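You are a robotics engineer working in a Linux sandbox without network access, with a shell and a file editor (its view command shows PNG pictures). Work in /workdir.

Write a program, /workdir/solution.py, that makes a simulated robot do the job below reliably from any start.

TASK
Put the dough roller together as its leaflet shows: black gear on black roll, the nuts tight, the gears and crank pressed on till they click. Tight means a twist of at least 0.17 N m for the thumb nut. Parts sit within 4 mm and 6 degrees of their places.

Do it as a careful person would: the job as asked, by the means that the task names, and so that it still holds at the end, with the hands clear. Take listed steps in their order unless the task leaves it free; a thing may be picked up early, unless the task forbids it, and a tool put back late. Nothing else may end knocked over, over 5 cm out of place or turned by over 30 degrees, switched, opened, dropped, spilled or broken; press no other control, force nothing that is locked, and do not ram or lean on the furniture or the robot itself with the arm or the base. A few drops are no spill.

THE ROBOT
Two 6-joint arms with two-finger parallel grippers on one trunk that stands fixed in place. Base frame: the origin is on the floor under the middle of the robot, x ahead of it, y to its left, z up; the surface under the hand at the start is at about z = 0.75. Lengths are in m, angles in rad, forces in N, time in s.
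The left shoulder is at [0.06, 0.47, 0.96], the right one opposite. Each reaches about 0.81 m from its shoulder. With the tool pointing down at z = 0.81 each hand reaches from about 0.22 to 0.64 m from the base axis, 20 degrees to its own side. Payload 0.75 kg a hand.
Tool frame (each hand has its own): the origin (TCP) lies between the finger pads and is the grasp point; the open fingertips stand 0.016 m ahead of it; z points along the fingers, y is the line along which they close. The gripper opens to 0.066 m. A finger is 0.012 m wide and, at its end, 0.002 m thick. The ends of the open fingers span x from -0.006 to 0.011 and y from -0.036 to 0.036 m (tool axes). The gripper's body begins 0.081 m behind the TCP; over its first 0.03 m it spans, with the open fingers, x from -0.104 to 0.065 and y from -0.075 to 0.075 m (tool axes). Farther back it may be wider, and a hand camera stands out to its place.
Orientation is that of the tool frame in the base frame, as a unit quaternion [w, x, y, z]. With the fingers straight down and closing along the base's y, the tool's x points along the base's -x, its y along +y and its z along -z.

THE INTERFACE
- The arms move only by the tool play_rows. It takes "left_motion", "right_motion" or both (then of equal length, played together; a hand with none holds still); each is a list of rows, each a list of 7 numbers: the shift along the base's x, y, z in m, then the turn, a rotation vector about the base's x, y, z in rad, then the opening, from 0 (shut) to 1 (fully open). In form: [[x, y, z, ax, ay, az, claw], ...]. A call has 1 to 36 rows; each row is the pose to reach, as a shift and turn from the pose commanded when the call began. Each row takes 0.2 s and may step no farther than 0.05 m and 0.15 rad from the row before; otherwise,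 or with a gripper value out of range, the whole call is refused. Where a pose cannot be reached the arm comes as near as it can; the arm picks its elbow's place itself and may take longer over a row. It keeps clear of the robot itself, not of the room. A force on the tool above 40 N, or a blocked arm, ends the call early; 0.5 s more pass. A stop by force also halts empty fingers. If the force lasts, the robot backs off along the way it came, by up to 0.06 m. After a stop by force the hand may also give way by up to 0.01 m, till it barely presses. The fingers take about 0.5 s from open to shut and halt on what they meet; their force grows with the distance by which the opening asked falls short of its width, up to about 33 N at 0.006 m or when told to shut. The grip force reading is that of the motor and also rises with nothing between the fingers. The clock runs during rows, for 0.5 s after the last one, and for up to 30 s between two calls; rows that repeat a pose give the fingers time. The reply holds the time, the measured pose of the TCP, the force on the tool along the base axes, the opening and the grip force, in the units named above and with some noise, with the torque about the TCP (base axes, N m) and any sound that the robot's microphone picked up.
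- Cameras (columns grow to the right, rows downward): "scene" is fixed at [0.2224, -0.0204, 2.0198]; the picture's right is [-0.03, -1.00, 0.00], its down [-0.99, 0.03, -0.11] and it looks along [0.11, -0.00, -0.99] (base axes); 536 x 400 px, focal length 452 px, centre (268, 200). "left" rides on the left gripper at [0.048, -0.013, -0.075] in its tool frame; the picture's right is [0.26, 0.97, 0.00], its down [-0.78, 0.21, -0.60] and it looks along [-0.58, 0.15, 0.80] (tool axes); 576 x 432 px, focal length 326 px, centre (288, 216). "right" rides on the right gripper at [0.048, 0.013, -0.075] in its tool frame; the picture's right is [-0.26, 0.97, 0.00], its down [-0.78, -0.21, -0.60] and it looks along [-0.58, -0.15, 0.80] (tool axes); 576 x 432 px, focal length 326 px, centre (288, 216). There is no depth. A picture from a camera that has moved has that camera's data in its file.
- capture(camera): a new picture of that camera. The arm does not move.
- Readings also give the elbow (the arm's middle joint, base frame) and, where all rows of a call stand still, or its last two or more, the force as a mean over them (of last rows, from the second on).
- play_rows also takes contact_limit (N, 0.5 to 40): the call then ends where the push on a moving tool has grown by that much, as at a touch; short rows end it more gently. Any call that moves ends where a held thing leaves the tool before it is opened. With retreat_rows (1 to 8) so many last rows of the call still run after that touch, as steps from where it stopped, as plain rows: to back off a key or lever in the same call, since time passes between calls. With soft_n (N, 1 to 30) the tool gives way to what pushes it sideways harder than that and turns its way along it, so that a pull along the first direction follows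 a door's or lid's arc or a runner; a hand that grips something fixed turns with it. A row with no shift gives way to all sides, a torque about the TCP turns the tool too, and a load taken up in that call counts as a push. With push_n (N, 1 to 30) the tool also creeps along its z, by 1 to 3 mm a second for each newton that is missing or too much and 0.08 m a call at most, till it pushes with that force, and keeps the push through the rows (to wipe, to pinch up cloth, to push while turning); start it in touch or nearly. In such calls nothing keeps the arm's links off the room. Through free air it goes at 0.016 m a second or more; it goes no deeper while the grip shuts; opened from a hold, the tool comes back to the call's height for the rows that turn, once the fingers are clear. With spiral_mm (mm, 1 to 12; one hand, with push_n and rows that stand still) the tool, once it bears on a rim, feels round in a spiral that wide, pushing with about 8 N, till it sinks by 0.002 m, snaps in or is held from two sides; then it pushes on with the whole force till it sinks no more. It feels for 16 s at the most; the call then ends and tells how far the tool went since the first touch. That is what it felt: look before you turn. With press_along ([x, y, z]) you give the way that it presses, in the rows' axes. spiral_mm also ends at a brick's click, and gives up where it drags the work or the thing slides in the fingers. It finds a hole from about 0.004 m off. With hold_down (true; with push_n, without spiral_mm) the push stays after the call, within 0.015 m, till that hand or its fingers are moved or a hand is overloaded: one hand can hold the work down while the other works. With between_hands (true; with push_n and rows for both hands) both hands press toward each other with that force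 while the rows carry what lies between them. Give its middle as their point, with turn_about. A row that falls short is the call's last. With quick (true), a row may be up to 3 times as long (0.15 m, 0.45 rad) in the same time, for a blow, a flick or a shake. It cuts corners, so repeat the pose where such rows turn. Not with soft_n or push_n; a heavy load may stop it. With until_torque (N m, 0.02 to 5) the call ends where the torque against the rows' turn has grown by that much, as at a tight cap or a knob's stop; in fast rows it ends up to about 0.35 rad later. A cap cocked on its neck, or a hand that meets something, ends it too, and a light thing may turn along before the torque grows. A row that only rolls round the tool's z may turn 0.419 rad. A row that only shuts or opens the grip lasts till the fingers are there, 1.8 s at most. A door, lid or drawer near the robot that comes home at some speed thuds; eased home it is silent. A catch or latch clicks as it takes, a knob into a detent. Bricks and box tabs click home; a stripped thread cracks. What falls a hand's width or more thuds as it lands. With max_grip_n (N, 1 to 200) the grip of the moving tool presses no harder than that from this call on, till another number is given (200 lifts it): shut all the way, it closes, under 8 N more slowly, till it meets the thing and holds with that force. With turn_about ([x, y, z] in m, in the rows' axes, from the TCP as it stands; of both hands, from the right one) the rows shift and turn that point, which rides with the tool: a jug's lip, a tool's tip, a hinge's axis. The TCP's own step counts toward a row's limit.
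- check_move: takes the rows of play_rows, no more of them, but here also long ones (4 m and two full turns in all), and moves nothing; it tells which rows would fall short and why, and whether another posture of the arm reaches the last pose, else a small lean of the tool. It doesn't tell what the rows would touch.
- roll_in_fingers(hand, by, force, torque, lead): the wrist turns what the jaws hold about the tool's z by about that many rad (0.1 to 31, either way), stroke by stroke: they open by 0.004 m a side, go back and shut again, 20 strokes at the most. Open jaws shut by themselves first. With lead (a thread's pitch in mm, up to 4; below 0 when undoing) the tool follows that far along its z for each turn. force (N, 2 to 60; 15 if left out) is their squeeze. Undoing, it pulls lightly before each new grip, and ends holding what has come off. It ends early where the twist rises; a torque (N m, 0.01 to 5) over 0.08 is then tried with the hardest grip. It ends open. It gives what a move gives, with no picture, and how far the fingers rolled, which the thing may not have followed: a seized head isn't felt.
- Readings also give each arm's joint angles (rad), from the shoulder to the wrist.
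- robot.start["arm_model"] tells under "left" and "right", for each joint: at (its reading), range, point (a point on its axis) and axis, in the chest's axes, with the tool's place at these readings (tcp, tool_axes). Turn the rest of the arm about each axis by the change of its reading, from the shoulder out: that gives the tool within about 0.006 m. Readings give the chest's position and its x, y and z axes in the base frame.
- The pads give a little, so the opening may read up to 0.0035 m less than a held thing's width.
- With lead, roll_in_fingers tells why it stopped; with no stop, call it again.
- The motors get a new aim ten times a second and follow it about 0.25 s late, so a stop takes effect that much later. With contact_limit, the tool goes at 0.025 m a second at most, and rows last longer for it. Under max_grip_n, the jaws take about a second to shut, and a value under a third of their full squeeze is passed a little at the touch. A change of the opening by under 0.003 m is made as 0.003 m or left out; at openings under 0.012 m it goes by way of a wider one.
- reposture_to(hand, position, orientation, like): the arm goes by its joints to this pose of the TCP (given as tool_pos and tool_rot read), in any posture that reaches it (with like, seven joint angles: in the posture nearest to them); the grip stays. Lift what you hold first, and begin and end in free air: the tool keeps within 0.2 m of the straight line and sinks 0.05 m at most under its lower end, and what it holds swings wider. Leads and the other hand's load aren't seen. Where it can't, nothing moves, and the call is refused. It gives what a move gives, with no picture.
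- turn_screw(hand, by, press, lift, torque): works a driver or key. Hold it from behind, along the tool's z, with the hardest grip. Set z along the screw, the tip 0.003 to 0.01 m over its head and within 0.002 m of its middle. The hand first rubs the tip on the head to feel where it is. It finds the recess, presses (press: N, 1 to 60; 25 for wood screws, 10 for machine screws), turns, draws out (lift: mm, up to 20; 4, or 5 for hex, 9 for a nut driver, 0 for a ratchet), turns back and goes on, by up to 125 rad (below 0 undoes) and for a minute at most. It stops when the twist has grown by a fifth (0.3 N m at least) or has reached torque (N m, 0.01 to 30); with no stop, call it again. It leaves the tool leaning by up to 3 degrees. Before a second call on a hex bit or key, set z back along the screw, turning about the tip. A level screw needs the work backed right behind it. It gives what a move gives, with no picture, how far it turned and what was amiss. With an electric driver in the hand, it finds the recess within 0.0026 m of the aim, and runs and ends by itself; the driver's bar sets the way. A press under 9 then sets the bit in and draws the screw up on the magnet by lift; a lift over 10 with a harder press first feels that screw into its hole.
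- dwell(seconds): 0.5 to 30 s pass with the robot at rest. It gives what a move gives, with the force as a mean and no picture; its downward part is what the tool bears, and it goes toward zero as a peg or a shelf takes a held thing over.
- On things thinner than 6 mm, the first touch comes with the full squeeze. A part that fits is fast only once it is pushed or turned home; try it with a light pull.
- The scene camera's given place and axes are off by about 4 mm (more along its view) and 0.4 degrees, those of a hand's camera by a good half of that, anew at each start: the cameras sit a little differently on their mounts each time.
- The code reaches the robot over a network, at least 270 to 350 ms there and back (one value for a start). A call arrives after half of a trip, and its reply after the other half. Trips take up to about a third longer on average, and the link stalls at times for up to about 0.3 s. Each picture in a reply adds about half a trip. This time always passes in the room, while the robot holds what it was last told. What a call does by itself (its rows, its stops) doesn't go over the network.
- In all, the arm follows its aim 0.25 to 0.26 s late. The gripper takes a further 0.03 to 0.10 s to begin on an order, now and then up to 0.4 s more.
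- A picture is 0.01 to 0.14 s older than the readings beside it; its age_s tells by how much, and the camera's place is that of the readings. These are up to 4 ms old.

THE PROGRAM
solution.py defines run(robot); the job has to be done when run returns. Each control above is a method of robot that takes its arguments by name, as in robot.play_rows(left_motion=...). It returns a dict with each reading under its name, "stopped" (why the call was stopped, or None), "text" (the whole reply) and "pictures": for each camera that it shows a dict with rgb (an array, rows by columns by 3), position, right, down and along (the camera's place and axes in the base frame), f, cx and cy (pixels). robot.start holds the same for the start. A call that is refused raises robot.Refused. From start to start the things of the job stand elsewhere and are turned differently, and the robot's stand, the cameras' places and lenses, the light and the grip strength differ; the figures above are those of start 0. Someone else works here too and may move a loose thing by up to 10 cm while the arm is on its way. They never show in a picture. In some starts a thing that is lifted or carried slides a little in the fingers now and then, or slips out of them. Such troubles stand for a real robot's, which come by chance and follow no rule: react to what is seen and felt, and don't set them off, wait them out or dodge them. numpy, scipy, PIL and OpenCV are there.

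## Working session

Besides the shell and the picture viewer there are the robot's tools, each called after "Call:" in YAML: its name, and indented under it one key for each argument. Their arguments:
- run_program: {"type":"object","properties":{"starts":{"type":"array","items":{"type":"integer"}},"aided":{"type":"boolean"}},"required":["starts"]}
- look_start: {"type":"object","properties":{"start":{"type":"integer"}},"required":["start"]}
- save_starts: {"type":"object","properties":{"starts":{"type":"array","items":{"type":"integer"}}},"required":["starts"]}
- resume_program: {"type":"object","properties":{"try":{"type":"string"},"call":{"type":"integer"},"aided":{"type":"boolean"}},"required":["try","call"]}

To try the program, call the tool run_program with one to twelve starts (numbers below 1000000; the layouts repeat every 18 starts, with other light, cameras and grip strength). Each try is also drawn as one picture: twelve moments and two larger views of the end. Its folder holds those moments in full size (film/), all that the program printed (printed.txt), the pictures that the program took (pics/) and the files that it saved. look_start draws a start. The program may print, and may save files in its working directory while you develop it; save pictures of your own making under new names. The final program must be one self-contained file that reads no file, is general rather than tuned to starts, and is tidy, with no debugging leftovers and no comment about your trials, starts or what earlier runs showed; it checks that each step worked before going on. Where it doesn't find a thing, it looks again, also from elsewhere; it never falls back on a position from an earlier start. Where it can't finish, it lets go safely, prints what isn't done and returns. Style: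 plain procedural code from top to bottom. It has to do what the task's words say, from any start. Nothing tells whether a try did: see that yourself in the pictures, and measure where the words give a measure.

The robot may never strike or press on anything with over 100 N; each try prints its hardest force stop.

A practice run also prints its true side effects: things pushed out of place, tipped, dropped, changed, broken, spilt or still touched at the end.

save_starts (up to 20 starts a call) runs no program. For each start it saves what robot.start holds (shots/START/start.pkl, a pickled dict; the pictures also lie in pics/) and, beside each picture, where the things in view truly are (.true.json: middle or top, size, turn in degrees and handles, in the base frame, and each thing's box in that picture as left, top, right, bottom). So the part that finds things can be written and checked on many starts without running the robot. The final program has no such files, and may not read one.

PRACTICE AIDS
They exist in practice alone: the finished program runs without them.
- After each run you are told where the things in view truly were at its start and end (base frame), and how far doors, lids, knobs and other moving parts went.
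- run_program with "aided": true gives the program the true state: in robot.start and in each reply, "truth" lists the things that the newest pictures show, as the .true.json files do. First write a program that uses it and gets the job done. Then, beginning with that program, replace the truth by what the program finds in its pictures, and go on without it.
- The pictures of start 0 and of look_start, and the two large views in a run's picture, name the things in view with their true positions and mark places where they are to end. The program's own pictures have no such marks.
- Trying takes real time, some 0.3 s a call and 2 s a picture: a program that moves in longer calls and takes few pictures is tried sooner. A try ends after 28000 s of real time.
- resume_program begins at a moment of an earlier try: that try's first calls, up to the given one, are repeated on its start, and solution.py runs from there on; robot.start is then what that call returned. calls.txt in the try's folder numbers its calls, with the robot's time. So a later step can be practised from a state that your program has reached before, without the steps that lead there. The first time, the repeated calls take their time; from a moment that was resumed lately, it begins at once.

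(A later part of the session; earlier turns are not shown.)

```bash
cd /workdir && cat src/72_planning.py src/75_handling.py
```

```text
# ---------------------------------------------------------------- planning who carries a part, and by way of where

HANDS = ('left', 'right')
STAND_OFF = 0.045
HOP_COST = 3.0
STANDS = {'drive roll': (), 'idler roll': (), 'white gear': (EX, -EX), 'black gear': (EX, -EX), 'block': (EZ, EX, EY), 'nut': (EZ, EX),
          'bar': (EZ, EX), 'cover': (EZ, EX, -EX), 'guard': KINDS['guard']['rests'][:1], 'chute': KINDS['chute']['rests'][:2]}


def backed(tool, distance):
    return shifted(tool, -distance * tool[:3, 2])


def posture_cost(q):
    """Postures are poor with the elbow stretched, the wrist straight or a joint near its end."""
    ends = np.minimum(q - LOW, HIGH - q)[..., 3:].min(-1)
    cost = (8 * np.maximum(0.8 - q[..., 2], 0) ** 2 + 10 * np.maximum(0.6 - np.abs(q[..., 4]), 0) ** 2 + 20 * np.maximum(0.35 - ends, 0) ** 2
            + 100 * np.maximum(q[..., 1] - HIGH[1] + 0.12, 0) ** 2 + 0.3 * (np.abs(q[..., 3]) > 1.9))
    return np.where((q[..., 2] > 0.45) & (np.abs(q[..., 4]) > 0.22) & (ends > 0.1), cost, np.inf)


def lean_cost(tools, way):
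    return 0.8 * (1 - tools[..., :3, 2] @ unit(way))


def stance(arm, tool, grasp, way, cloud, stand_off=STAND_OFF, caution=1):
    """The cost and posture of holding a part that comes or leaves along the way, with room for the open hand to come and go."""
    tools = np.array([tool, backed(tool, stand_off / 3), backed(tool, stand_off), shifted(tool, -way / 2), shifted(tool, -way)])
    gap = hand_room(tools[:1], grasp['opening'], cloud, 0.006)[0]
    if gap < 0.0008:
        return np.inf, None
    qs = postures(arm, tools)
    costs = np.where(np.abs(qs - qs[0]).max((0, 2)) < 0.8, posture_cost(qs[0]), np.inf)
    costs[~((qs[..., 2] > 0.38) & (qs[..., 4] * np.sign(qs[0, :, 4]) > 0.15)).all(0)] = np.inf
    for k in np.argsort(costs):
        if costs[k] < np.inf and arm_room(arm, qs[:, k], True).min() > 0.008:
            gap = min(gap, hand_room(tools[1:3], grasp['opening'], cloud, 0.006).min(), hand_room(tools[[0, 3, 4]], grasp['width'], cloud, 0.006).min())
            if gap > 0.0008:
                return lean_cost(tool, way) + caution * (costs[k] + 0.08 * max(5 - gap / MM, 0) ** 2), qs[0, k]
    return np.inf, None


def site(places, way, grasps, extra=0.0, caution=1):
    """Some poses of a part, with a first, hopeful cost for each hand, grasp and twin. With caution, awkward holds cost more."""
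    places, tools = np.reshape(places, (-1, 4, 4)), np.array([grasp['tools'] for grasp in grasps])
    costs = np.full((len(places), 2) + tools.shape[:2], np.inf, np.float32)
    corners = np.c_[hand_points(0.013)[[0, 1, 2, 3, 4, 5, 6, 7] + list(range(48, 84))], np.ones(44)]
    for k, T in enumerate(places):
        placed = T @ tools
        fits = (placed[..., 2, :] @ corners.T).min(-1) > TABLE_Z - 0.003
        for h, hand in enumerate(HANDS):
            near = fits & (norm(placed[..., :3, :] @ (0, 0, -0.2, 1) - ARMS[hand]['shoulder']) < 0.603)
            if near.any():
                costs[k, h][near] = caution * posture_cost(postures(ARMS[hand], placed[near])).min(1) + lean_cost(placed[near], way)
    extra = np.zeros(len(places)) + extra
    costs += extra[:, None, None, None]
    return dict(places=places, way=way, extra=extra, costs=costs, least=costs.min(3), known={}, stand_off=STAND_OFF, caution=caution)


def free_spots(radius, cloud, keep_out):
    """Flat, free spots for a thing of this size: some near each arm and some that both may reach. Also how tight each is."""
    cells = MAP[::3, ::3].reshape(-1, 3).astype(float)
    ring = cells[:, None] + np.c_[circle(radius + 0.004, sides=8), np.zeros(8)]
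    floors = floor_under(ring)
    cells[:, 2] = floors[:, 0]
    freedom = np.minimum(cKDTree(np.vstack([cloud, keep_out])[:, :2]).query(cells[:, :2])[0] - radius, room_gap(cells + 0.1 * EZ) - radius)
    good = (np.ptp(floors, axis=1) == 0) & (cells[:, 2] < BOARD_Z + 0.001) & on_table(cells, radius + 0.012) & (freedom > 0.006)
    good &= room_gap(ring + 0.02 * EZ).min(1) > 0.004
    cells, tightness = cells[good], np.maximum(1 - freedom[good] / 0.05, 0)
    left, right = (norm(cells - ARMS[hand]['shoulder'] * (1, 1, 0) - cells * EZ) for hand in HANDS)
    chosen = []
    for distance, count in ((np.abs(left - 0.45), 3), (np.abs(right - 0.45), 3), (np.maximum(left, right), 4), (left + right + np.maximum(left - 0.57, 0) * 3, 2),
                            (left + right + np.maximum(right - 0.57, 0) * 3, 2)):
        merits = -distance - 0.08 * tightness ** 2
        for _ in range(count if len(cells) else 0):
            for k in chosen:
                merits[norm(cells - cells[k]) < 0.05] = -np.inf
            chosen += [merits.argmax()] * int(merits.max() > -np.inf)
    return cells[chosen], tightness[chosen]


def staging(shape, grasps, cloud, keep_out=np.zeros((0, 3))):
    """Poses in which a part may be put down for a while."""
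    places, extra = [], []
    for up in STANDS.get(shape['name'], shape['rests']):
        corners = (shape['corners'] - shape['middle']) @ upright_turn(up).T
        turning = shape['round_about'] is None or abs(up @ shape['round_about']) < 0.9
        yaws = turns(2, np.radians(np.arange(0, 180 if shape['twofold'] and up[2] > 0.9 else 360, 30 if turning else 360)))
        for spot, tightness in zip(*free_spots(norm(corners[:, :2]).max(), cloud, keep_out)):
            for R in yaws @ upright_turn(up):
                places.append(pose(spot - corners[:, 2].min() * EZ - R @ shape['middle'], R))
                extra.append(0.3 * tightness)
    return site(places, -0.04 * EZ, grasps, np.array(extra), 3)


def settle(where, k, h, g, grasps, cloud):
    """Checks the best twin of a hopeful entry in full. Returns the cost, the tool's pose and the posture once it has stood the check."""
    twin = where['costs'][k, h, g].argmin()
    if (k, h, g, twin) in where['known']:
        return where['known'][k, h, g, twin]
    tool = where['places'][k] @ grasps[g]['tools'][twin]
    cost, q = stance(ARMS[HANDS[h]], tool, grasps[g], where['way'], nearby(cloud, tool[None, :3, 3], 0.27), where['stand_off'], where['caution'])
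    where['known'][k, h, g, twin] = dict(tool=tool, q=q, T=tool @ inv(grasps[g]['tools'][0]), arm=ARMS[HANDS[h]], grasp=grasps[g], place=k)
    where['costs'][k, h, g, twin] = cost + where['extra'][k]
    where['least'][k, h, g] = where['costs'][k, h, g].min()
    return None


def cheapest_way(start, between, goal, grasps, cloud):
    """The cheapest chain of holds from the start to the goal, through up to three places between. Returns its cost and its holds."""
    own = np.array([grasp['cost'] for grasp in grasps], np.float32)
    for _ in range(3000):
        onward, resting = [goal['least'].min(0, initial=np.inf) + own], []
        for _ in range(3 if between and len(between['places']) else 0):
            resting.append((between['least'] + onward[-1]).min((1, 2)))
            onward.append((between['least'] + resting[-1][:, None, None]).min(0) + own + HOP_COST)
        totals = start['least'][0] + np.array(onward)
        hops, h, g = np.unravel_index(totals.argmin(), totals.shape)
        if totals.min() == np.inf:
            break
        entries = [(start, 0, h, g)]
        for level in range(hops - 1, -1, -1):
            k = (between['least'][:, h, g] + resting[level]).argmin()
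            entries.append((between, k, h, g))
            h, g = np.unravel_index((between['least'][k] + onward[level]).argmin(), onward[level].shape)
            entries.append((between, k, h, g))
        entries.append((goal, goal['least'][:, h, g].argmin(), h, g))
        holds = [settle(*entry, grasps, cloud) for entry in entries]
        if all(holds):
            return totals.min(), holds
    return np.inf, None


def seat_site(steps, grasps):
    """Some seats for one kind of part as a goal. The crank may go on turned about its shaft; a nut needs the tool along its stud."""
    step, places = steps[0], frame_pose() @ np.array([step['T'] for step in steps])
    way = frame_pose()[:3, :3] @ step['way']
    if step['name'] == 'crank':
        angles = np.radians(np.arange(-120, 121, 15))
        return site(places @ poses(np.zeros(3), turns(0, angles)), way * (step['entry'] + 0.015), grasps, 0.5 * np.abs(angles))
    goal = site(places, way * (step['entry'] + 0.015), grasps)
    if step['name'] == 'guard':
        goal['stand_off'] = 0.4 * STAND_OFF
    if step['name'] == 'nut':
        askew = np.array([grasp['tools'][0][2, 2] > -0.99 for grasp in grasps])
        goal['costs'][:, :, askew] = goal['least'][:, :, askew] = np.inf
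    return goal


def plan(thing, steps, ignored=()):
    """The first carry toward one of some seats: the holds at its start and end, and the step if the end is that step's seat."""
    grasps, cloud = grasps_of(thing['shape']), obstacles(thing, *ignored)
    start, goal = site(thing['T'], way_out(thing), grasps), seat_site(steps, grasps)
    cost, holds = cheapest_way(start, None, goal, grasps, cloud)
    if cost > HOP_COST + 1.5 and not thing.get('started'):
        cost, holds = cheapest_way(start, staging(thing['shape'], grasps, cloud), goal, grasps, cloud)
    if not holds:
        return dict(cost=np.inf)
    return dict(cost=cost, start=holds[0], end=holds[1], step=steps[holds[1]['place'] % len(steps)] if len(holds) == 2 else None)


def way_out(thing):
    """The way along which a part came to where it is: back along it the part comes free. A started part is only eased."""
    way = thing.get('way', -0.045 * EZ)
    return unit(way) * (1e-4 if thing['shape']['name'] in FASTENED else 0.011) if thing.get('started') else way


# ---------------------------------------------------------------- picking up and putting down

def sight(thing):
    """Looks once more at a part that the hand is about to take. Returns its pose as this hand sees it from here."""
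    shape, views, others = thing['shape'], thing['views'], all_but(thing)
    lean = 0.004 if lies_flat(shape, thing['T']) else 0.05
    found = fit(views, shape, thing['T'], belief([0.004] * 3 + [lean, lean, 0.1]), (10, 7, 5, 3, 2), others, 1.8)
    last = judge(views[-1:], shape, dict(counts=found['counts'][-1:], edges=found['edges'][-1:], seen=found['seen'][-1:]), others)
    note('  sight', round(last['quality'], 2), found['counts'][-1], difference(found['seen'][-1], thing['T'])[:3] * 1000)  #dev
    snap('sight', views[-1:], shape, found['seen'][-1:])  #dev
    if last['quality'] < 0.3 or mismatch(shape, found['seen'][-1], thing['T']) > 0.012:
        raise Setback(f"the {shape['name']} is not where it was")
    return aligned(shape, found['seen'][-1], thing['T'])


def grip(arm, grasp):
    """Shuts the fingers and checks that they have met something as wide as the grasp."""
    set_fingers(arm, 0, 2)
    note('  grip', round(arm['width'] * 1000, 1), 'of', round(grasp['width'] * 1000, 1))  #dev
    return max(grasp['width'] - 0.005, 0.3 * grasp['width']) < arm['width'] < grasp['width'] + 0.004


def let_go(arm, opening):
    """Eases the arm, opens the fingers and draws the hand back."""
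    thing, arm['held'] = arm['held'], None
    if thing:
        thing.update(T=tool_of(arm) @ thing['in hand'], state='loose', views=[])
    follow(arm, arm['q'], hold=0)
    set_fingers(arm, opening, 2)
    tools = np.array([backed(tool_of(arm), share * STAND_OFF) for share in (1, 0.7, 0.4, 0.2)])
    rooms = np.where(np.isfinite(postures(arm, tools)).any((1, 2)), hand_room(tools, opening, obstacles()), -1)
    glide(arm, tools[np.minimum(rooms, 0.003).argmax()], 0.008)


def approach(thing, hold):
    """Brings the open hand round a part, steered by its camera. Returns the part's pose as the hand last saw it."""
    arm, grasp, shape = hold['arm'], hold['grasp'], thing['shape']
    on_part, T = inv(thing['T']) @ hold['tool'], thing['T']
    park(other_arm(arm))
    arm['claw'] = grasp['opening'] / OPEN
    travel(arm, straight(arm, backed(hold['tool'], STAND_OFF), 0.02, hold['q'])[-1])
    near = 0.004 + min(0.02, np.max(TIP - apply(inv(on_part), shape['corners'])[:, 2]))
    for distance in (near + 0.004, near):
        thing['views'] = thing['views'][-3:] + [look(arm['hand'])]
        T = sight(thing)
        tool = T @ on_part
        if distance > near:
            glide(arm, backed(tool, distance))
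        else:
            line_up(arm, backed(tool, distance), tool[:3, 3], tool[:3, 2], 0.02, max(0.0005, (grasp['opening'] - grasp['width']) / 12))
    low = room_gap(apply(hold['tool'], hand_points(grasp['opening'])[:8])).min() < 0.0012
    glide(arm, shifted(tool, -0.004 * EZ * low), 0.005, None if low else 0.0012)
    note('  at grasp', difference(tool_of(arm), tool)[:3] * 1000, 'low' * int(low))  #dev
    return T


def centred(tool, T, grasp):
    """The part's pose in tool axes once the shutting fingers have squared it between them."""
    in_hand = inv(tool) @ T
    planned = inv(grasp['tools'][0])
    point, axis = apply(in_hand, grasp['point']), in_hand[:3, :3] @ planned[1, :3]
    return nudged(in_hand, np.r_[-point[1] * EY, np.cross(axis, EY)], point)


def has_lost(arm):
    return arm['width'] < max(arm['held']['gripped'] - 0.0045, 0.4 * arm['held']['gripped'])


def check_grip(arm):
    """Notices if the fingers have lost what they held."""
    thing = arm['held']
    if thing and has_lost(arm):
        T = tool_of(arm) @ thing['in hand']
        corners = apply(T, thing['shape']['corners'])
        thing.update(state='loose', started=False, views=[], T=shifted(T, -EZ * (corners[:, 2] - floor_under(corners)).min()))
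        thing.pop('way', None)
        thing['grasp']['cost'] += 1
        arm['held'] = None
        raise Setback(f"the {thing['shape']['name']} has slipped out of the fingers")


def see_held(arm, view):
    """Finds the held part's pose in the fingers. It is taken to lie as it was gripped unless the picture clearly says otherwise."""
    check_grip(arm)
    thing, tool = arm['held'], tool_pose(arm, view['joints'][arm['hand']])
    shape, expected, pad = thing['shape'], tool @ thing['as gripped'], apply(tool, (0, 0, 0.01))
    L, others = lever(expected[:3, 3], pad), all_but(thing)

    def fitted(slide, spin, spreads, reaches):
        guess = nudged(expected, np.r_[tool[:3, [0, 2]] @ slide, spin * tool[:3, 1]], pad)
        return judge([view], shape, fit([view], shape, guess, L.T @ belief(spreads, tool[:3, :3]) @ L, reaches, others, 0.05), others)
    found = fitted((0, 0), 0, [0.001, 0.0003, 0.001, 0.005, 0.006, 0.005], (9, 6, 4, 3, 2))
    doubtful = found['quality'] < 0.9 * thing.get('held quality', 0.62)
    fits = [fitted((0, 0), spin, [0.002, 0.0004, 0.002, 0.04, 0.06, 0.03], (16, 11, 7, 4, 3, 2)) for spin in [0] + [0.1, -0.1, 0.25, -0.25] * int(doubtful)]
    fits += [fitted(slide, 0, [0.003, 0.0004, 0.003, 0.01, 0.02, 0.01], (14, 10, 7, 4, 3, 2)) for slide in list(circle(0.006, sides=6)) * int(doubtful)]
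    slid = max(fits, key=lambda f: f['quality'])
    note('  held', round(found['quality'], 2), round(slid['quality'], 2), found['counts'], len(fits), *[difference(inv(tool) @ aligned(shape, f['T'], expected), thing['as gripped']) * [1000, 1000, 1000, 57, 57, 57] for f in (found, slid)], round(arm['width'] * 1000, 1))  #dev
    if slid['quality'] > max(found['quality'] + 0.04, 0.3):
        if mismatch(shape, slid['T'], found['T']) > 0.002:
            thing['correction'] = np.eye(4)
        found = slid
        thing['as gripped'] = inv(tool) @ aligned(shape, slid['T'], expected)
    snap('held', [view], shape, found['seen'], others)  #dev
    if found['quality'] > 0.25:
        thing['in hand'] = inv(tool) @ aligned(shape, found['T'], expected) @ thing['correction']
        thing['held quality'] = max(found['quality'], thing.get('held quality', 0.62) - 0.03)
    thing['T'] = tool @ thing['in hand']


def pick(thing, hold):
    arm, grasp = hold['arm'], hold['grasp']
    twin = inv(thing['T']) @ hold['T']
    T = approach(thing, hold) @ twin
    tool = tool_of(arm)
    if not grip(arm, grasp):
        grasp['cost'] += 0.5
        let_go(arm, grasp['opening'])
        raise Setback(f"the fingers missed the {thing['shape']['name']}")
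    thing.pop('held quality', None)
    thing.update({'state': 'held', 'gripped': arm['width'], 'grasp': grasp, 'taken from': hold, 'correction': np.eye(4)})
    thing['in hand'] = thing['as gripped'] = centred(tool, T, grasp)
    arm['held'] = thing
    glide(arm, shifted(tool_of(arm), -way_out(thing)), 0.006)
    thing.pop('way', None)
    see_held(arm, look(arm['hand']))


def tool_for(arm, T):
    return T @ inv(arm['held']['in hand'])


def carry_to(arm, T, like):
    """Carries the held part through free air to a pose and looks at it there."""
    travel(arm, nearest_posture(arm, tool_for(arm, T), like))
    view = look(arm['hand'])
    see_held(arm, view)
    return view


def set_down(arm, hold):
    """Stands the held part on the table."""
    thing = arm['held']
    thing.pop('way', None)
    carry_to(arm, shifted(hold['T'], 0.035 * EZ), hold['q'])
    glide(arm, tool_for(arm, shifted(hold['T'], 0.004 * EZ)), 0.008)
    for depth in (0.003, 0.006):
        goal = tool_for(arm, shifted(hold['T'], -depth * EZ))
        follow(arm, straight(arm, goal, 0.002))
        note('  down', depth, difference(tool_of(arm), goal)[:3] * 1000)  #dev
        if tool_of(arm)[2, 3] - goal[2, 3] > 0.002:
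            break
    let_go(arm, thing['grasp']['opening'])
    thing['T'] = settled(thing['shape'], thing['T'])


def put_down(arm):
    """Frees the hand: stands the part on a free spot as it is held now, or else puts it back."""
    thing = arm['held']
    grasps, cloud = [dict(thing['grasp'], tools=twins_of(thing['shape']) @ inv(thing['in hand']))], obstacles()
    where, h, hold = staging(thing['shape'], grasps, cloud), HANDS.index(arm['hand']), None
    while not hold and where['least'][:, h].min(initial=np.inf) < np.inf:
        hold = settle(where, where['least'][:, h, 0].argmin(), h, 0, grasps, cloud)
    set_down(arm, hold or thing['taken from'])


def touch_height(tool, points):
    """How far the shut hand has to be raised from this pose so that it only just touches some points, and the point that it touches."""
    for height in np.arange(-0.004, 0.016, 0.0007):
        gaps = hand_gap(apply(inv(shifted(tool, height * EZ)), points), 0)
        if gaps.min() > 0.0005:
            return height, points[gaps.argmin()]
    return np.inf, points[0]


def drag_merit(points, way, cloud):
    """How much a part gains by sliding this way: it comes nearer to an arm, or into the open. Minus infinity if the way is blocked."""
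    track = points + way * np.linspace(0, 1, 6)[:, None, None]
    gaps = np.minimum(cloud.query(track)[0], track[..., 1] - TABLE['right']).min(1)
    steps_up = floor_under(track + unit(way) * 0.004) > np.maximum(track[..., 2] - 0.001, floor_under(points) + 0.001)
    if gaps[1:].min() < min(gaps[0], 0.012) or steps_up.any() or not on_table(track[-1], 0.01).all():
        return -np.inf
    before, after = (max(min(norm((p.mean(0) - arm['shoulder'])[:2]) for arm in ARMS.values()), 0.52) for p in track[[0, -1]])
    return before - after + min(gaps[-1], 0.04) - min(gaps[0], 0.04)


def draw_nearer(thing):
    """Slides a part that can't be gripped where it lies, with the shut fingers pressed on it where that won't tip it over."""
    arm, shape, cloud = nearer_arm(middle_of(thing)), thing['shape'], obstacles(thing)
    points, options = apply(thing['T'], np.vstack([shape['edge'], shape['skin']])), []
    heights, tree = points[:, 2] - floor_under(points), cKDTree(cloud)
    feet = cv2.convexHull((points[heights < heights.min() + 0.003, :2] / MM).astype(np.float32))
    ways = [np.r_[way, 0] for length in (0.04, 0.07, 0.1, 0.14) for way in circle(length)]
    merits = np.array([drag_merit(points[::4], way, tree) for way in ways])
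    for k in RNG.choice(np.argsort(-merits)[:8], 600):
        tip, way = points[RNG.integers(len(points))], ways[k]
        out = tip - arm['shoulder']
        R = turns(2, np.arctan2(out[1], out[0]) + RNG.normal(0, 0.3)) @ turns(1, np.pi - RNG.uniform(0, 1)) @ turns(2, np.pi * RNG.integers(2))
        tool = pose(tip - R @ (0.003, 0, TIP), R)
        if merits[k] > -np.inf and np.isfinite(postures(arm, shifted(tool, 0.01 * unit(out)))).any():
            near = nearby(points, tip[None], 0.04)
            (height, touch), ahead = touch_height(tool, near), touch_height(shifted(tool, 0.004 * unit(way)), near)[0]
            foot = touch + unit(way) * 0.6 * (touch[2] - floor_under(touch[None])[0])
            margin = cv2.pointPolygonTest(feet, tuple(foot[:2] / MM), True) * MM
            if max(height, ahead) < np.inf:
                lever_arm = abs(np.cross(unit(way), touch - points.mean(0))[2])
                tool, righting = shifted(tool, height * EZ), np.cross(R[:, 2], -EZ) * 4 * max(-way @ unit(out), 0)
                options.append((0.3 * merits[k] + min(margin, 0.012) + 3 * min(margin, 0) + 3 * min(ahead - height, 0.002) - 0.3 * lever_arm,
                                tool, nudged(tool, np.r_[way, righting], touch), way))
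    shut = dict(opening=0, width=0)
    for merit, first, last, way in sorted(options, key=lambda option: -option[0])[:80]:
        q, end = (stance(arm, tool, shut, -0.03 * EZ, cloud, 0.003)[1] for tool in (first, last))
        if q is not None and end is not None and np.abs(q - end).max() < 1.2:
            break
    else:
        raise Setback(f"no way to take hold of the {shape['name']}")
    note('DRAG', shape['name'], round(merit * 1000), way * 1000, first[:3, 2], apply(inv(thing['T']), apply(first, (0.003, 0, TIP))) * 1000)  #dev
    park(other_arm(arm))
    arm['claw'] = 0.0
    travel(arm, straight(arm, shifted(first, 0.03 * EZ), 0.02, q)[-1])
    thing['views'] = thing['views'][-3:] + [look(arm['hand'])]
    error = sight(thing)[:3, 3] - thing['T'][:3, 3]
    glide(arm, shifted(first, error + 0.008 * EZ), 0.008, 0.002)
    for tool, height, step in ((first, -0.006, 0.003), (last, -0.006, 0.005), (last, 0.03, 0.008)):
        follow(arm, straight(arm, shifted(tool, error + height * EZ), step))
        note('  dragging', difference(tool_of(arm), shifted(tool, error + height * EZ))[:3] * 1000, felt(arm))  #dev
    thing.update(T=shifted(thing['T'], way), views=[])
```

```bash
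cd /workdir && cat src/80_fitting.py
```

```text
# ---------------------------------------------------------------- putting parts into their seats

GIVE = np.array([6.4, 3.5, 2.2, 14, 7.4, 75]) * 1e-3
NUT_TWIST = 0.3
WRIST_END = 2.7


def move_frame(T):
    """The frame has been shifted, and with it all that is mounted on it."""
    frame = things_named('frame')[0]
    shift = lying_at(T[:3, 3], np.arctan2(T[1, 0], T[0, 0])) @ inv(lying_at(frame['T'][:3, 3], np.arctan2(frame['T'][1, 0], frame['T'][0, 0])))
    for thing in [frame] + [step['thing'] for step in STEPS if step['thing']]:
        thing['T'] = shift @ thing['T']


def fit_frame(views, others=()):
    """The frame in some views: where it is believed to be or, if that fits clearly better, shifted."""
    frame = things_named('frame')[0]
    fits = [fit(views, frame['shape'], frame['T'], belief([spread, spread, 0.0003, 0.001, 0.001, 5 * spread]), reaches, all_but(frame) + list(others), 2)
            for spread, reaches in ((0.001, (10, 7, 5, 3, 2)), (0.008, (26, 18, 12, 8, 5, 3, 2)))]
    steady, moved = (found['edges'] @ found['counts'] / (found['counts'].sum() + 20) for found in fits)
    found = fits[int(moved > steady + 0.03)]
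    note('  frame', round(steady, 2), round(moved, 2), found['counts'], difference(found['seen'][-1], frame['T']) * [1000, 1000, 1000, 57, 57, 57])  #dev
    snap('frame', views, frame['shape'], found['seen'], all_but(frame))  #dev
    if max(steady, moved) < 0.22 and found['counts'].sum() > 200:
        frame['lost'] = True
        raise Setback('the frame is not where it was')
    if moved > max(steady + 0.1, 0.55) and found['counts'].sum() > 200 and mismatch(frame['shape'], fits[1]['T'], frame['T']) > 0.008:
        note('FRAME MOVED')  #dev
        move_frame(fits[1]['T'])
    return found


def frame_seen(view):
    """The frame's pose as this view shows it, which takes the arm's remaining error out."""
    found = fit_frame([view])
    return found['seen'][0] if found['edges'][0] > 0.25 and found['counts'][0] > 30 else frame_pose()


def anchor(views, others=()):
    """Sets the cameras' poses right by the frame in their pictures."""
    found = fit_frame(views, others)
    for view, seen, edges, count in zip(views, found['seen'], found['edges'], found['counts']):
        if edges > 0.25 and count > 30:
            view['T'] = frame_pose() @ inv(seen) @ view['T']


def second_look(arm):
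    """One camera tells badly how far off the held part is. The other hand's looks from the side, and the part's pose is corrected."""
    thing, helper = arm['held'], other_arm(arm)
    fingers = [solid + EY * arm['width'] / 2 for solid in KINDS['finger']['solids']]
    gripper = dict(shape=make_shape(mirrored(fingers, 1) + [box(*(corners.T.ravel() / MM)) for corners in BODY], 20), T=tool_of(arm))
    others = all_but(thing) + [gripper]
    views = close_views(helper, marks_of(thing), 2, others, [dict(T=tool_of(arm) @ arm['mount'])])
    views.append(look(arm['hand']))
    see_held(arm, views[-1])
    in_camera = inv(views[-1]['T']) @ thing['T']
    anchor(views, [gripper])
    own = views[-1]['T'] @ in_camera
    fits = [judge(views, thing['shape'], fit(views, thing['shape'], own, belief([0.004] * 3 + [0.03] * 3), reaches, others, 0.5), others)
            for reaches in ((6, 4, 3, 2), (14, 10, 7, 5, 3, 2))]
    found = max(fits, key=lambda f: f['quality'])
    note('  second look', round(found['quality'], 2), found['counts'], found['edges'], difference(inv(frame_pose()) @ aligned(thing['shape'], found['T'], own), inv(frame_pose()) @ own) * [1000, 1000, 1000, 57, 57, 57], truth_error(thing['shape'], found['T']))  #dev
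    snap('second', views, thing['shape'], found['seen'], others)  #dev
    if found['quality'] > 0.3 and found['counts'][:-1].sum() > 25:
        change = inv(own) @ aligned(thing['shape'], found['T'], own)
        thing.update({'correction': thing['correction'] @ change, 'in hand': thing['in hand'] @ change})
    park(helper)


def leading_point(shape, T, way):
    """The middle of the side of a part that goes in first."""
    corners = apply(T, shape['corners'])
    return T[:3, 3] + way * np.max((corners - T[:3, 3]) @ way)


def left_to_go(arm, T, way):
    return (T[:3, 3] - (tool_of(arm) @ arm['held']['in hand'])[:3, 3]) @ way


def seat_seen(arm, place, step):
    """Looks at the held part and the frame. Returns the pose of the seat (place, in the frame's axes) and the way in."""
    view = look(arm['hand'])
    see_held(arm, view)
    frame = frame_seen(view)
    return frame @ place, frame[:3, :3] @ step['way']


def hover(arm, place, step, height, within=0.4 * MM):
    """Lines the held part up with its seat, at a height before it."""
    shape = arm['held']['shape']
    for _ in range(3):
        T, way = seat_seen(arm, place, step)
        tool = tool_for(arm, shifted(T, -way * height))
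        far = miss(arm, tool)
        if far > 0.003:
            glide(arm, tool, 0.006)
        line_up(arm, tool, leading_point(shape, shifted(T, -way * height), way), way, min(shape['radius'], 0.05), within)
        if far < 15 * within:
            break
    return T, way


def come_before(arm, hold, place, step):
    """Carries the held part to where it is still clear of the frame, and lines it up there."""
    T, way, cloud = frame_pose() @ place, frame_pose()[:3, :3] @ step['way'], obstacles()
    if hand_room(tool_for(arm, T)[None], arm['held']['grasp']['opening'], cloud)[0] < -0.0015:
        raise Setback(f"the {step['name']} has turned too far in the fingers")
    height = step['entry'] + 0.013
    q = nearest_posture(arm, tool_for(arm, shifted(T, -way * height)), hold['q'])
    while clearance(arm, q, arm['width'], cloud)[0] < 0.009 and height < step['entry'] + 0.05:
        if not np.any(np.abs(postures(arm, tool_for(arm, shifted(T, -way * (height + 0.005))))[0] - q).max(1) < 0.5):
            break
        height += 0.005
        q = nearest_posture(arm, tool_for(arm, shifted(T, -way * height)), q)
    travel(arm, q)
    if height > step['entry'] + 0.014:
        hover(arm, place, step, height, 0.8 * MM)


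def rub(arm, way, radius):
    """Takes the held part round a small loop with the light joints, while it bears gently along the way."""
    shape, centre, along = arm['held']['shape'], arm['q'], np.outer(way, way)
    point = leading_point(shape, tool_of(arm) @ arm['held']['in hand'], way)
    J, outward = jacobian(arm, centre, point), unit(np.cross(way, point - arm['shoulder']))
    weights = np.block([[np.eye(3), 0 * along], [0 * along, min(shape['radius'], 0.05) * (0.35 * np.eye(3) + 0.65 * along)]])
    angles = np.linspace(0, 2 * np.pi, 17)[:, None]
    ring = np.cos(angles) * outward + np.sin(angles) * np.cross(way, outward)
    loop = np.c_[radius * ring, np.sin(3 * angles) * way * min(0.4 * radius / shape['radius'], 0.03)]
    A = weights @ J
    qs = centre + np.linalg.solve(A.T @ A + np.diag([1e-5, 10, 2e-3, 1e-5, 1e-5, 1e-5]), A.T @ weights @ loop.T).T
    ways = np.clip(np.diff(np.vstack([centre, qs]), axis=0) / 0.0006, -1, 1) * (1, 0, 1, 1, 1, 1)
    ways[0, 2] = 0
    aims = resting_aim(arm, qs) + 0.9 * ways * friction_band(arm, centre) + GIVE * ((4 * way + 0.6 * np.cross(way, ring)) @ J[:3])
    play({arm['hand']: np.vstack([aims, resting_aim(arm, qs[-1]) + GIVE * (4 * way @ J[:3])])})


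def feel_in(arm, T, way, end, enough):
    """Slides the held part on till it is so far from its seat (end), in short steps that keep any touch gentle.
    Where it is held up farther out than is enough, it is rubbed round the spot till it slips in."""
    radii, left = [0.003, 0.0022, 0.0013], left_to_go(arm, T, way)
    log = []  #dev
    while left > end and not has_lost(arm):
        stride = np.clip(left - end + 0.001, 0.0025, 0.0035)
        follow(arm, straight(arm, tool_for(arm, shifted(T, -way * (left - stride))), 0.0018), hold=1)
        log.append(where(arm, T, way))  #dev
        if left - left_to_go(arm, T, way) < 0.35 * stride:
            if left_to_go(arm, T, way) < enough or not radii:
                break
            rub(arm, way, radii.pop())
            log.append('R' + where(arm, T, way))  #dev
        left = left_to_go(arm, T, way)
    note('  feel', 3 - len(radii), ' '.join(log))  #dev


def enter(arm, place, step, entry, end, enough):
    """Puts the held part in from a height (entry) and looks whether it has come far enough. Returns the seat's pose and the way in."""
    across = np.eye(3)[np.abs(step['way']) < 0.5]
    for attempt, offset in enumerate(np.vstack([np.zeros((3, 2)), circle(0.002, sides=4)]) @ across):
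        if attempt == 2:
            second_look(arm)
        T, way = hover(arm, shifted(place, offset), step, entry + 0.003)
        feel_in(arm, T, way, end, enough)
        seen, way = seat_seen(arm, place, step)
        note('  entry', step['name'], attempt, round(left_to_go(arm, T, way) * 1000, 1), 'seen', where(arm, seen, way), 'of', enough * 1000)  #dev
        if left_to_go(arm, seen, way) < enough + min(attempt, 2) * MM:
            return seen, way
        glide(arm, shifted(tool_of(arm), -way * max(entry + 0.004 - left_to_go(arm, seen, way), 0.005)), 0.005)
    raise Setback(f"the {step['name']} does not go in")


def start_in(arm, place, step, started):
    """Brings the held part as far as it goes without force. The cover passes the nuts and the gears a little aside."""
    name, entry = step['name'], 0.008 if started else step['entry']
    if started and name in FASTENED:
        return seat_seen(arm, place, step)
    if name in PRESSED:
        return enter(arm, place, step, entry, entry - 0.009, entry - 0.006)
    if name == 'nut':
        return enter(arm, place, step, entry, 0.003, 0.009)
    if name == 'cover':
        return enter(arm, shifted(place, 0.0025 * EX), step, entry, 0.0105, 0.0125)
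    return enter(arm, place, step, entry, -0.004, 0.003)


def lower_cover(arm, T, way):
    """Leans the cover's outer wall on the boss that guides it and slides it down."""
    T = shifted(T, -0.004 * T[:3, 0])
    glide(arm, tool_for(arm, shifted(T, -way * 0.0105)))
    feel_in(arm, T, way, -0.004, 0.003)
    return True


def press_on(arm, T, way):
    """Presses a gear or the crank along its shaft till it snaps home. The joints are aimed so that the push is straight."""
    SOUNDS.clear()
    force, left = 0, left_to_go(arm, T, way)
    for _ in range(40):
        stride = 0.008 if left > 0.012 else 0.003
        aims = aims_along(arm, straight(arm, tool_for(arm, shifted(T, -way * (left - stride))), 0.002))[0]
        play({arm['hand']: aims + GIVE * (way @ jacobian(arm, arm['q'], T[:3, 3] - way * left)[:3]) * force})
        gone, left = left - left_to_go(arm, T, way), left_to_go(arm, T, way)
        note('  press', force, 'left', round(left * 1000, 1), felt(arm), difference(tool_of(arm), tool_for(arm, shifted(T, -way * left))) * [1000, 1000, 1000, 57, 57, 57])  #dev
        if any('snap' in sound or 'click' in sound for sound in SOUNDS):
            return True
        if force > 42 or left < -0.012 or has_lost(arm):
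            break
        force = force + 4 if gone < 0.4 * stride else max(force - 2 * (gone > stride), 0)
    return False


def tighten(arm):
    """Turns on in small steps with the full grip. Returns whether the twist rose to what a tight nut takes."""
    set_fingers(arm, 0, max_grip_n=200)
    twists = [0]
    for turned in range(16):
        reply = spin(arm, 0.06 if twists[-1] < 0.18 else 0.03)
        twists.append(-np.array(reply[arm['hand'] + '_torque']) @ tool_of(arm)[:3, 2])
        note('   twist', round(twists[-1], 2), round(arm['q'][5], 3))  #dev
        if twists[-1] > NUT_TWIST or (turned > 3 and twists[-1] < 0.11):
            break
    return max(twists) > NUT_TWIST - 0.05


def screw_on(arm, T, way):
    """Runs a nut down its stud with strokes of the wrist and tightens it. The fingertips stay above the bar's rib."""
    turned = 0
    for _ in range(14):
        set_fingers(arm, 0, max_grip_n=15)
        if arm['width'] < 0.019:
            break
        before = arm['q'][5] * arm['side']
        stopped = spin(arm, max(WRIST_END - 0.6 - before, 0.01), until_torque=0.12)['stopped']
        turned += arm['q'][5] * arm['side'] - before
        note('  stroke', round(turned, 1), bool(stopped), in_frame(arm), felt(arm))  #dev
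        if (stopped or turned > 36 or arm['held'].get('started')) and tighten(arm):
            return True
        set_fingers(arm, 0.0315, max_grip_n=200)
        R = tool_of(arm)[:3, :3]
        tool = pose(T[:3, 3] - way * (0.0095 + TIP), turn(np.cross(R[:, 2], way)) @ R)
        if miss(arm, tool) > 0.0018:
            glide(arm, tool, 0.004, 0.0015)
        spin(arm, -WRIST_END - arm['q'][5] * arm['side'])
    return False


def drive_home(arm, T, way, name):
    """Finishes what was started. Returns whether it felt right; the part stays where it is in any case."""
    finish = press_on if name in PRESSED else {'nut': screw_on, 'cover': lower_cover}.get(name)
    try:
        return not finish or finish(arm, T, way)
    except Setback as setback:
        note('SETBACK in finishing', setback)  #dev
        return False


def is_seated(step, offset):
    """Whether a part is in its place. The rolls have some end play, which the gears and the crank share. A nut's lean can't be told."""
    play = 0.003 * (step['name'] in PRESSED or 'roll' in step['name'])
    shift = offset[:3] - np.clip(offset[0], -play, play) * EX
    return norm(shift[:2]) < 0.003 and abs(shift[2]) < 0.0028 and (step['name'] == 'nut' or norm(offset[3:]) < 0.075)


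def check_seat(arm, thing, step):
    """Measures how a part sits in the frame. Returns its offset from its place (a shift and a turn in the frame's axes),
    or None if it is not clearly seen there."""
    shape, others, views = thing['shape'], all_but(thing), [look(arm['hand'])]
    home = aligned(shape, frame_pose() @ step['T'], thing['T'])

    def fitted(T, spreads, reaches):
        prior = belief(spreads, frame_pose()[:3, :3])
        return judge(views, shape, fit(views, shape, T, prior, reaches, others, 0.5), others)
    for count in (1, 2):
        views += close_views(arm, marks_of(thing), count, others, views)
        anchor(views)
        free = max([fitted(T, [0.004] * 3 + [0.08] * 3, (12, 8, 6, 4, 3, 2)) for T in (home, thing['T'])], key=lambda f: f['quality'])
        slid = shifted(home, np.clip(free['T'][:3, 3] - home[:3, 3], -0.004, 0.004) * (1, 1, 0))
        seated = max([fitted(T, [0.002, 0.002, 0.0005, 0.005, 0.005, 0.02], (5, 4, 3, 2)) for T in (home, slid)], key=lambda f: f['quality'])
        found = free if free['quality'] > seated['quality'] + 0.04 else seated
        T = aligned(shape, found['T'], home)
        offset = difference(inv(frame_pose()) @ T, inv(frame_pose()) @ home)
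        note('  seat', round(seated['quality'], 2), round(free['quality'], 2), found['counts'], offset * [1000, 1000, 1000, 57, 57, 57], 'truth', truth_seat(step))  #dev
        snap('seat', views[-count - 1:], shape, found['seen'][-count - 1:], others)  #dev
        if found['quality'] > 0.4 and is_seated(step, offset):
            break
    if found['quality'] < 0.33:
        return None
    thing.update(T=T, views=views)
    return offset
```

```bash
cd /workdir && cat src/85_frame.py src/90_job.py
```

```text
# ---------------------------------------------------------------- bringing the frame within reach

STUDS = np.array([(x, y, 0.114) for x in (-0.0701, 0.0701) for y in (-0.0441, 0.0441)])
FOOTPRINT = np.array([(x, y, 0) for x in np.linspace(-0.125, 0.125, 26) for y in np.linspace(-0.075, 0.075, 16)])


def working_place():
    """The place nearest to the frame's own from which each stud can be reached with a hand pointing straight down."""
    T = frame_pose()
    xs, ys, yaws = np.meshgrid(np.arange(TABLE['near'] + 0.06, T[0, 3] + 0.005, 0.005), T[1, 3] + np.arange(-0.09, 0.091, 0.005),
                               np.arctan2(T[1, 0], T[0, 0]) + np.radians(np.arange(-12, 12.1, 2)))
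    places = poses(np.c_[xs.ravel(), ys.ravel(), np.full(xs.size, T[2, 3])], turns(2, yaws.ravel()))

    def placed(points):
        return points @ np.swapaxes(places[:, :3, :3], 1, 2) + places[:, None, :3, 3]
    reach = np.min([norm(placed(STUDS)[..., :2] - arm['shoulder'][:2]) for arm in ARMS.values()], 0).max(1)
    outline = placed(FOOTPRINT[[0, 7, 15, -16, -8, -1]])
    cost = norm(places[:, :3, 3] - T[:3, 3]) + 0.1 * np.abs(yaws.ravel() + np.pi / 2) + 300 * np.maximum(reach - 0.555, 0) ** 2
    cost += 3 * np.maximum(TABLE['near'] + 0.004 - outline[..., 0].min(1), 0)
    for board in things_named('rack board', 'gear board'):
        gaps = (np.abs(apply(inv(board['T']), outline)[..., :2]) - board['shape']['solids'][0].max((0, 1))[:2]).max(-1).min(1)
        cost += 30 * np.maximum(0.012 - gaps, 0)
    return places[cost.argmin()]


def between_poses(A, B, count):
    return np.array([nudged(A, difference(B, A) * share) for share in np.linspace(0, 1, count)])


def corridor_to(place):
    return np.vstack([apply(T, FOOTPRINT) for T in between_poses(frame_pose(), place, 4)])


def frame_holds(place):
    """A grasp on the frame for each hand that suits the whole way to the place, with the hands clear of each other."""
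    frame = things_named('frame')[0]
    cloud, stops, options = obstacles(frame), between_poses(frame['T'], place, 3), []
    for arm in ARMS.values():
        options.append([])
        for grasp in grasps_of(frame['shape']):
            stances = [stance(arm, T @ grasp['tools'][0], grasp, -0.002 * EZ, cloud) for T in stops]
            if all(q is not None for _, q in stances) and np.abs(stances[0][1] - stances[-1][1]).max() < 1.5:
                qs = np.array([q for _, q in stances])
                options[-1].append(dict(arm=arm, grasp=grasp, q=qs[0], cost=grasp['cost'] + np.mean([cost for cost, _ in stances]),
                                        balls=arm_balls(arm, qs + joint_error(arm, qs))))
    pairs = [(a, b) for a in options[0] for b in options[1] if a['grasp']['point'][0] < 0 < b['grasp']['point'][0]
             and (norm(a['balls'][0][:, :, None] - b['balls'][0][:, None]) - a['balls'][1] - a['balls'][1][:, None]).min() > 0.015]
    if not pairs:
        raise Setback('no way to hold the frame')
    return min(pairs, key=lambda pair: pair[0]['cost'] + pair[1]['cost'])


def put_aside(thing, keep_out):
    """Moves a loose part to a free spot away from some points."""
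    inspect(thing)
    grasps, cloud = grasps_of(thing['shape']), obstacles(thing)
    holds = cheapest_way(site(thing['T'], way_out(thing), grasps), None, staging(thing['shape'], grasps, cloud, keep_out), grasps, cloud)[1]
    if not holds:
        return draw_nearer(thing)
    pick(thing, holds[0])
    set_down(holds[0]['arm'], holds[1])


def drag(holds, place):
    """Slides the frame to a place with both hands."""
    frame, arms = things_named('frame')[0], [hold['arm'] for hold in holds]
    for arm, hold in zip(arms, holds):
        arm['claw'] = hold['grasp']['opening'] / OPEN
        on_frame = hold['grasp']['tools'][0]
        travel(arm, straight(arm, backed(frame['T'] @ on_frame, STAND_OFF), 0.02, hold['q'])[-1])
        tool = frame_seen(look(arm['hand'])) @ on_frame
        glide(arm, backed(tool, 0.02), within=0.0015)
        glide(arm, tool, 0.005, 0.002)
    if all([grip(arm, hold['grasp']) for arm, hold in zip(arms, holds)]):
        start, lead = frame['T'], np.zeros(6)
        seats = [inv(start) @ tool_of(arm) for arm in arms]
        before = np.array([apply(tool_of(arm), (0, 0, 0.01)) for arm in arms])
        for _ in range(12):
            change = difference(place, frame['T'])
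            note('  drag', change * [1000, 1000, 1000, 57, 57, 57], lead[:3] * 1000, [NOW['read'][h + '_contact_force'] for h in ARMS])  #dev
            if norm(change[:2]) < 0.003 and abs(change[5]) < 0.025:
                break
            goal = nudged(frame['T'], change * min(1, 0.05 / norm(change[:2])))
            stops = between_poses(frame['T'], nudged(goal, lead), 12)[1:]
            paths = {arm['hand']: aims_along(arm, [nearest_posture(arm, T @ on_frame, arm['q']) for T in stops])[0] for arm, on_frame in zip(arms, seats)}
            stopped = play(paths)['stopped']
            after = np.array([apply(tool_of(arm), (0, 0, 0.01)) for arm in arms])
            spin = np.cross(unit(before[1] - before[0]), unit(after[1] - after[0]))[2]
            frame['T'] = nudged(start, np.r_[(after - before).mean(0) * (1, 1, 0), 0, 0, np.arcsin(spin)], before.mean(0))
            lead = np.clip(lead + 0.8 * difference(goal, frame['T']), -np.array([0.025, 0.015, 0, 0, 0, 0.1]), [0.025, 0.015, 0, 0, 0, 0.1])
            if stopped:
                break
        play({arm['hand']: [resting_aim(arm, arm['q'])] * 2 for arm in arms})
    for arm, hold in zip(arms, holds):
        let_go(arm, hold['grasp']['opening'])


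def refit_frame():
    """Measures the frame anew with both hands' cameras and adds the pictures to their calibration."""
    frame, views = things_named('frame')[0], []
    for arm in ARMS.values():
        views += close_views(arm, apply(frame['T'], STUDS * (1, 1, 0.6)), 3, ())
    for reaches in ((16, 12, 8, 6, 4, 3), (4, 3, 2)):
        found = fit(views, frame['shape'], frame['T'], belief(LYING_FLAT), reaches, all_but(frame), 3)
        move_frame(found['T'])
        new = sightings_of(frame, views, found)
        calibrate(SIGHTINGS + new, views)
    note('frame refit', found['edges'], np.array([s['misfit'] for s in new]), truth_error(frame['shape'], frame['T']))  #dev
    SIGHTINGS.extend(new)


def forget_frame():
    """What was seen of the frame so far still calibrates the arms, but no longer tells where the frame is."""
    frame = things_named('frame')[0]
    before = dict(frame)
    SIGHTINGS[:] = [dict(s, thing=before) if s['thing'] is frame else s for s in SIGHTINGS]


def find_frame_again():
    for arm in ARMS.values():
        park(arm)
    forget_frame()
    scene = look('scene')
    move_frame(find_landmark(scene, 'frame', clues([scene], KINDS['frame'], 1, (), 0.07)[0], 0.06, 44)['T'])
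    THINGS.pop()
    refit_frame()


def bring_frame_near():
    place = working_place()
    corridor = corridor_to(place)
    for thing in loose_things():
        if cKDTree(corridor[:, :2]).query(apply(thing['T'], cloud_of(thing['shape']))[:, :2])[0].min() < 0.012:
            put_aside(thing, np.vstack([corridor + shift for shift in (0.03 * EY, -0.03 * EY, -0.08 * EX)]))
    holds = frame_holds(place)
    forget_frame()
    drag(holds, place)
    refit_frame()


# ---------------------------------------------------------------- the job

def easiest_part(steps):
    """The part to fetch next for one of these seats; one that was left half in comes first."""
    name = steps[0]['name']
    for step in steps:
        if step['thing']:
            return step['thing']
    if not any(thing['state'] == 'loose' for thing in things_named(name)):
        take_stock(look_round(), 0.3)
    things = [thing for thing in things_named(name) if thing['state'] == 'loose']
    if not things:
        raise Setback(f'no {name} is to be seen')
    return things[0] if len(things) == 1 else min(things, key=lambda thing: min(plan(thing, steps)['cost'], 30) + thing.get('setbacks', 0))


def make_room(thing, steps):
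    """Moves aside a loose part that keeps the hand from this one or from its seat; failing that, slides this one to a better place."""
    spots = np.array([middle_of(thing)] + [(frame_pose() @ step['T'])[:3, 3] for step in steps])
    others = sorted([other for other in loose_things() if other is not thing], key=lambda other: norm(spots - middle_of(other)).min())[:4]
    if plan(thing, steps, others)['cost'] == np.inf:
        return draw_nearer(thing)
    for ignored in [[other] for other in others] + [others[:count] for count in range(2, len(others) + 1)]:
        if plan(thing, steps, ignored)['cost'] < np.inf:
            return put_aside(ignored[-1], (spots[:, None] + np.c_[circle(0.06), np.zeros(24)]).reshape(-1, 3))


def mount(arm, hold, step):
    """Puts the held part into its seat, lets go and checks it. A part that is left on its way in is marked as started."""
    thing, name, started = arm['held'], step['name'], arm['held'].get('started')
    if started:
        place = aligned(thing['shape'], step['T'], inv(frame_pose()) @ thing['T'])
    else:
        place = inv(frame_pose()) @ hold['T']
        come_before(arm, hold, place, step)
    thing['way'] = frame_pose()[:3, :3] @ step['way'] * (step['entry'] + 0.015)
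    home = drive_home(arm, *start_in(arm, place, step, started), name)
    step['thing'], thing['started'] = thing, name in FASTENED
    let_go(arm, thing['grasp']['opening'])
    if name == 'crank':
        call('dwell', seconds=25)
    offset = check_seat(arm, thing, step)
    if offset is None and name in FASTENED and home:
        offset, thing['T'] = np.zeros(6), frame_pose() @ step['T']
    if offset is None:
        thing['started'] = False
    elif home and is_seated(step, offset):
        step['done'], thing['state'], thing['started'] = True, 'fixed', False
    elif name in FASTENED:
        thing['started'] = norm(np.cross(offset[:3], step['way'])) < 0.004 and -offset[:3] @ step['way'] < step['entry'] - 0.003
    else:
        thing['started'] = name in ('tray', 'cover') and norm(offset[:3]) < 0.015


def work_on(steps):
    """One carry toward filling one of some seats for the same kind of part."""
    thing = easiest_part(steps)
    if thing.get('started'):
        steps = [step for step in steps if step['thing'] is thing]
    else:
        inspect(thing)
    thing['setbacks'] = thing.get('setbacks', 0) + 1
    way = plan(thing, steps)
    note('PLAN', steps[0]['name'], round(float(way['cost']), 1), *(way['cost'] < np.inf and (way['start']['arm']['hand'], way['start']['grasp']['point'] * 1000, way['start']['tool'][:3, 2], way['end']['tool'][:3, 2], way['step'] and way['step']['T'][:2, 3] * 1000) or ()))  #dev
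    if way['cost'] == np.inf and thing.get('started'):
        raise Setback(f"no way to take hold of the {steps[0]['name']} again")
    if way['cost'] == np.inf:
        return make_room(thing, steps)
    if thing['setbacks'] in (4, 8, 12) and 'way' not in thing and norm((middle_of(thing) - nearer_arm(middle_of(thing))['shoulder'])[:2]) > 0.57:
        return draw_nearer(thing)
    arm, step = way['start']['arm'], way['step']
    pick(thing, way['start'])
    for other in steps:
        other['thing'] = thing if thing.get('started') else None
    if not step:
        thing['setbacks'] -= 2
        return set_down(arm, way['end'])
    keep(cam='state', state=state(), call=NOW['calls'], tag='picked')  #dev
    mount(arm, way['end'], step)
    note('STEP', step['name'], 'done' if step['done'] else 'NOT DONE')  #dev
    keep(cam='state', state=state(), call=NOW['calls'], tag=step['name'])  #dev


def withdraw(arm):
    """Takes a hand out of a tight spot: a held part back along its way in, an empty hand back along its fingers."""
    thing = arm['held']
    if thing and not thing.get('started'):
        way, cloud = way_out(thing), obstacles()
        for _ in range(int(norm(way) / 0.015) + 3):
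            if clearance(arm, arm['q'], arm['width'], cloud)[0] > 0.006:
                break
            glide(arm, shifted(tool_of(arm), -unit(way) * 0.015), 0.005)
    elif thing or arm['claw'] == 0 or clearance(arm, arm['q'], arm['width'], obstacles())[0] < 0.004:
        let_go(arm, max(arm['width'] + 0.008, 0.02))


def recover():
    """After a setback: frees both hands and, if need be, finds the frame again."""
    for thing in things_named('tray', 'cover'):
        thing['started'] = False
    for arm in ARMS.values():
        for remedy in (check_grip, withdraw, lambda arm: arm['held'] and put_down(arm)):
            try:
                remedy(arm)
            except Setback as setback:
                note('RECOVERY SETBACK', setback)  #dev
    if things_named('frame')[0].pop('lost', False):
        find_frame_again()


def keep_trying(task, finished, attempts):
    for _ in range(attempts):
        if finished():
            break
        try:
            if any(arm['held'] for arm in ARMS.values()) or things_named('frame')[0].get('lost'):
                recover()
            else:
                task()
        except Setback as setback:
            note('SETBACK', setback)  #dev
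            recover()
    return finished()


def assemble():
    for name in dict.fromkeys(step['name'] for step in STEPS):
        steps = [step for step in STEPS if step['name'] == name]
        if not keep_trying(lambda: work_on([step for step in steps if not step['done']]), lambda: all(step['done'] for step in steps), 6 + 6 * len(steps)):
            return


def get_ready():
    views = survey()
    if take_stock(views, 0.45):
        take_stock(views + look_round(), 0.3)
    keep(cam='state', state=state(), call=NOW['calls'], tag='surveyed')  #dev
    keep_trying(bring_frame_near, lambda: norm(working_place()[:3, 3] - frame_pose()[:3, 3]) < 0.009, 5)
    keep(cam='state', state=state(), call=NOW['calls'], tag='ready')  #dev


def run(robot):
    LINK['robot'] = robot
    set_up_arms(robot.start)
    get_ready()
    assemble()
    for arm in ARMS.values():
        park(arm)
    missing = [step['name'] for step in STEPS if not step['done']]
    print('Not done: ' + ', '.join(missing) if missing else 'The dough roller is put together.')
```

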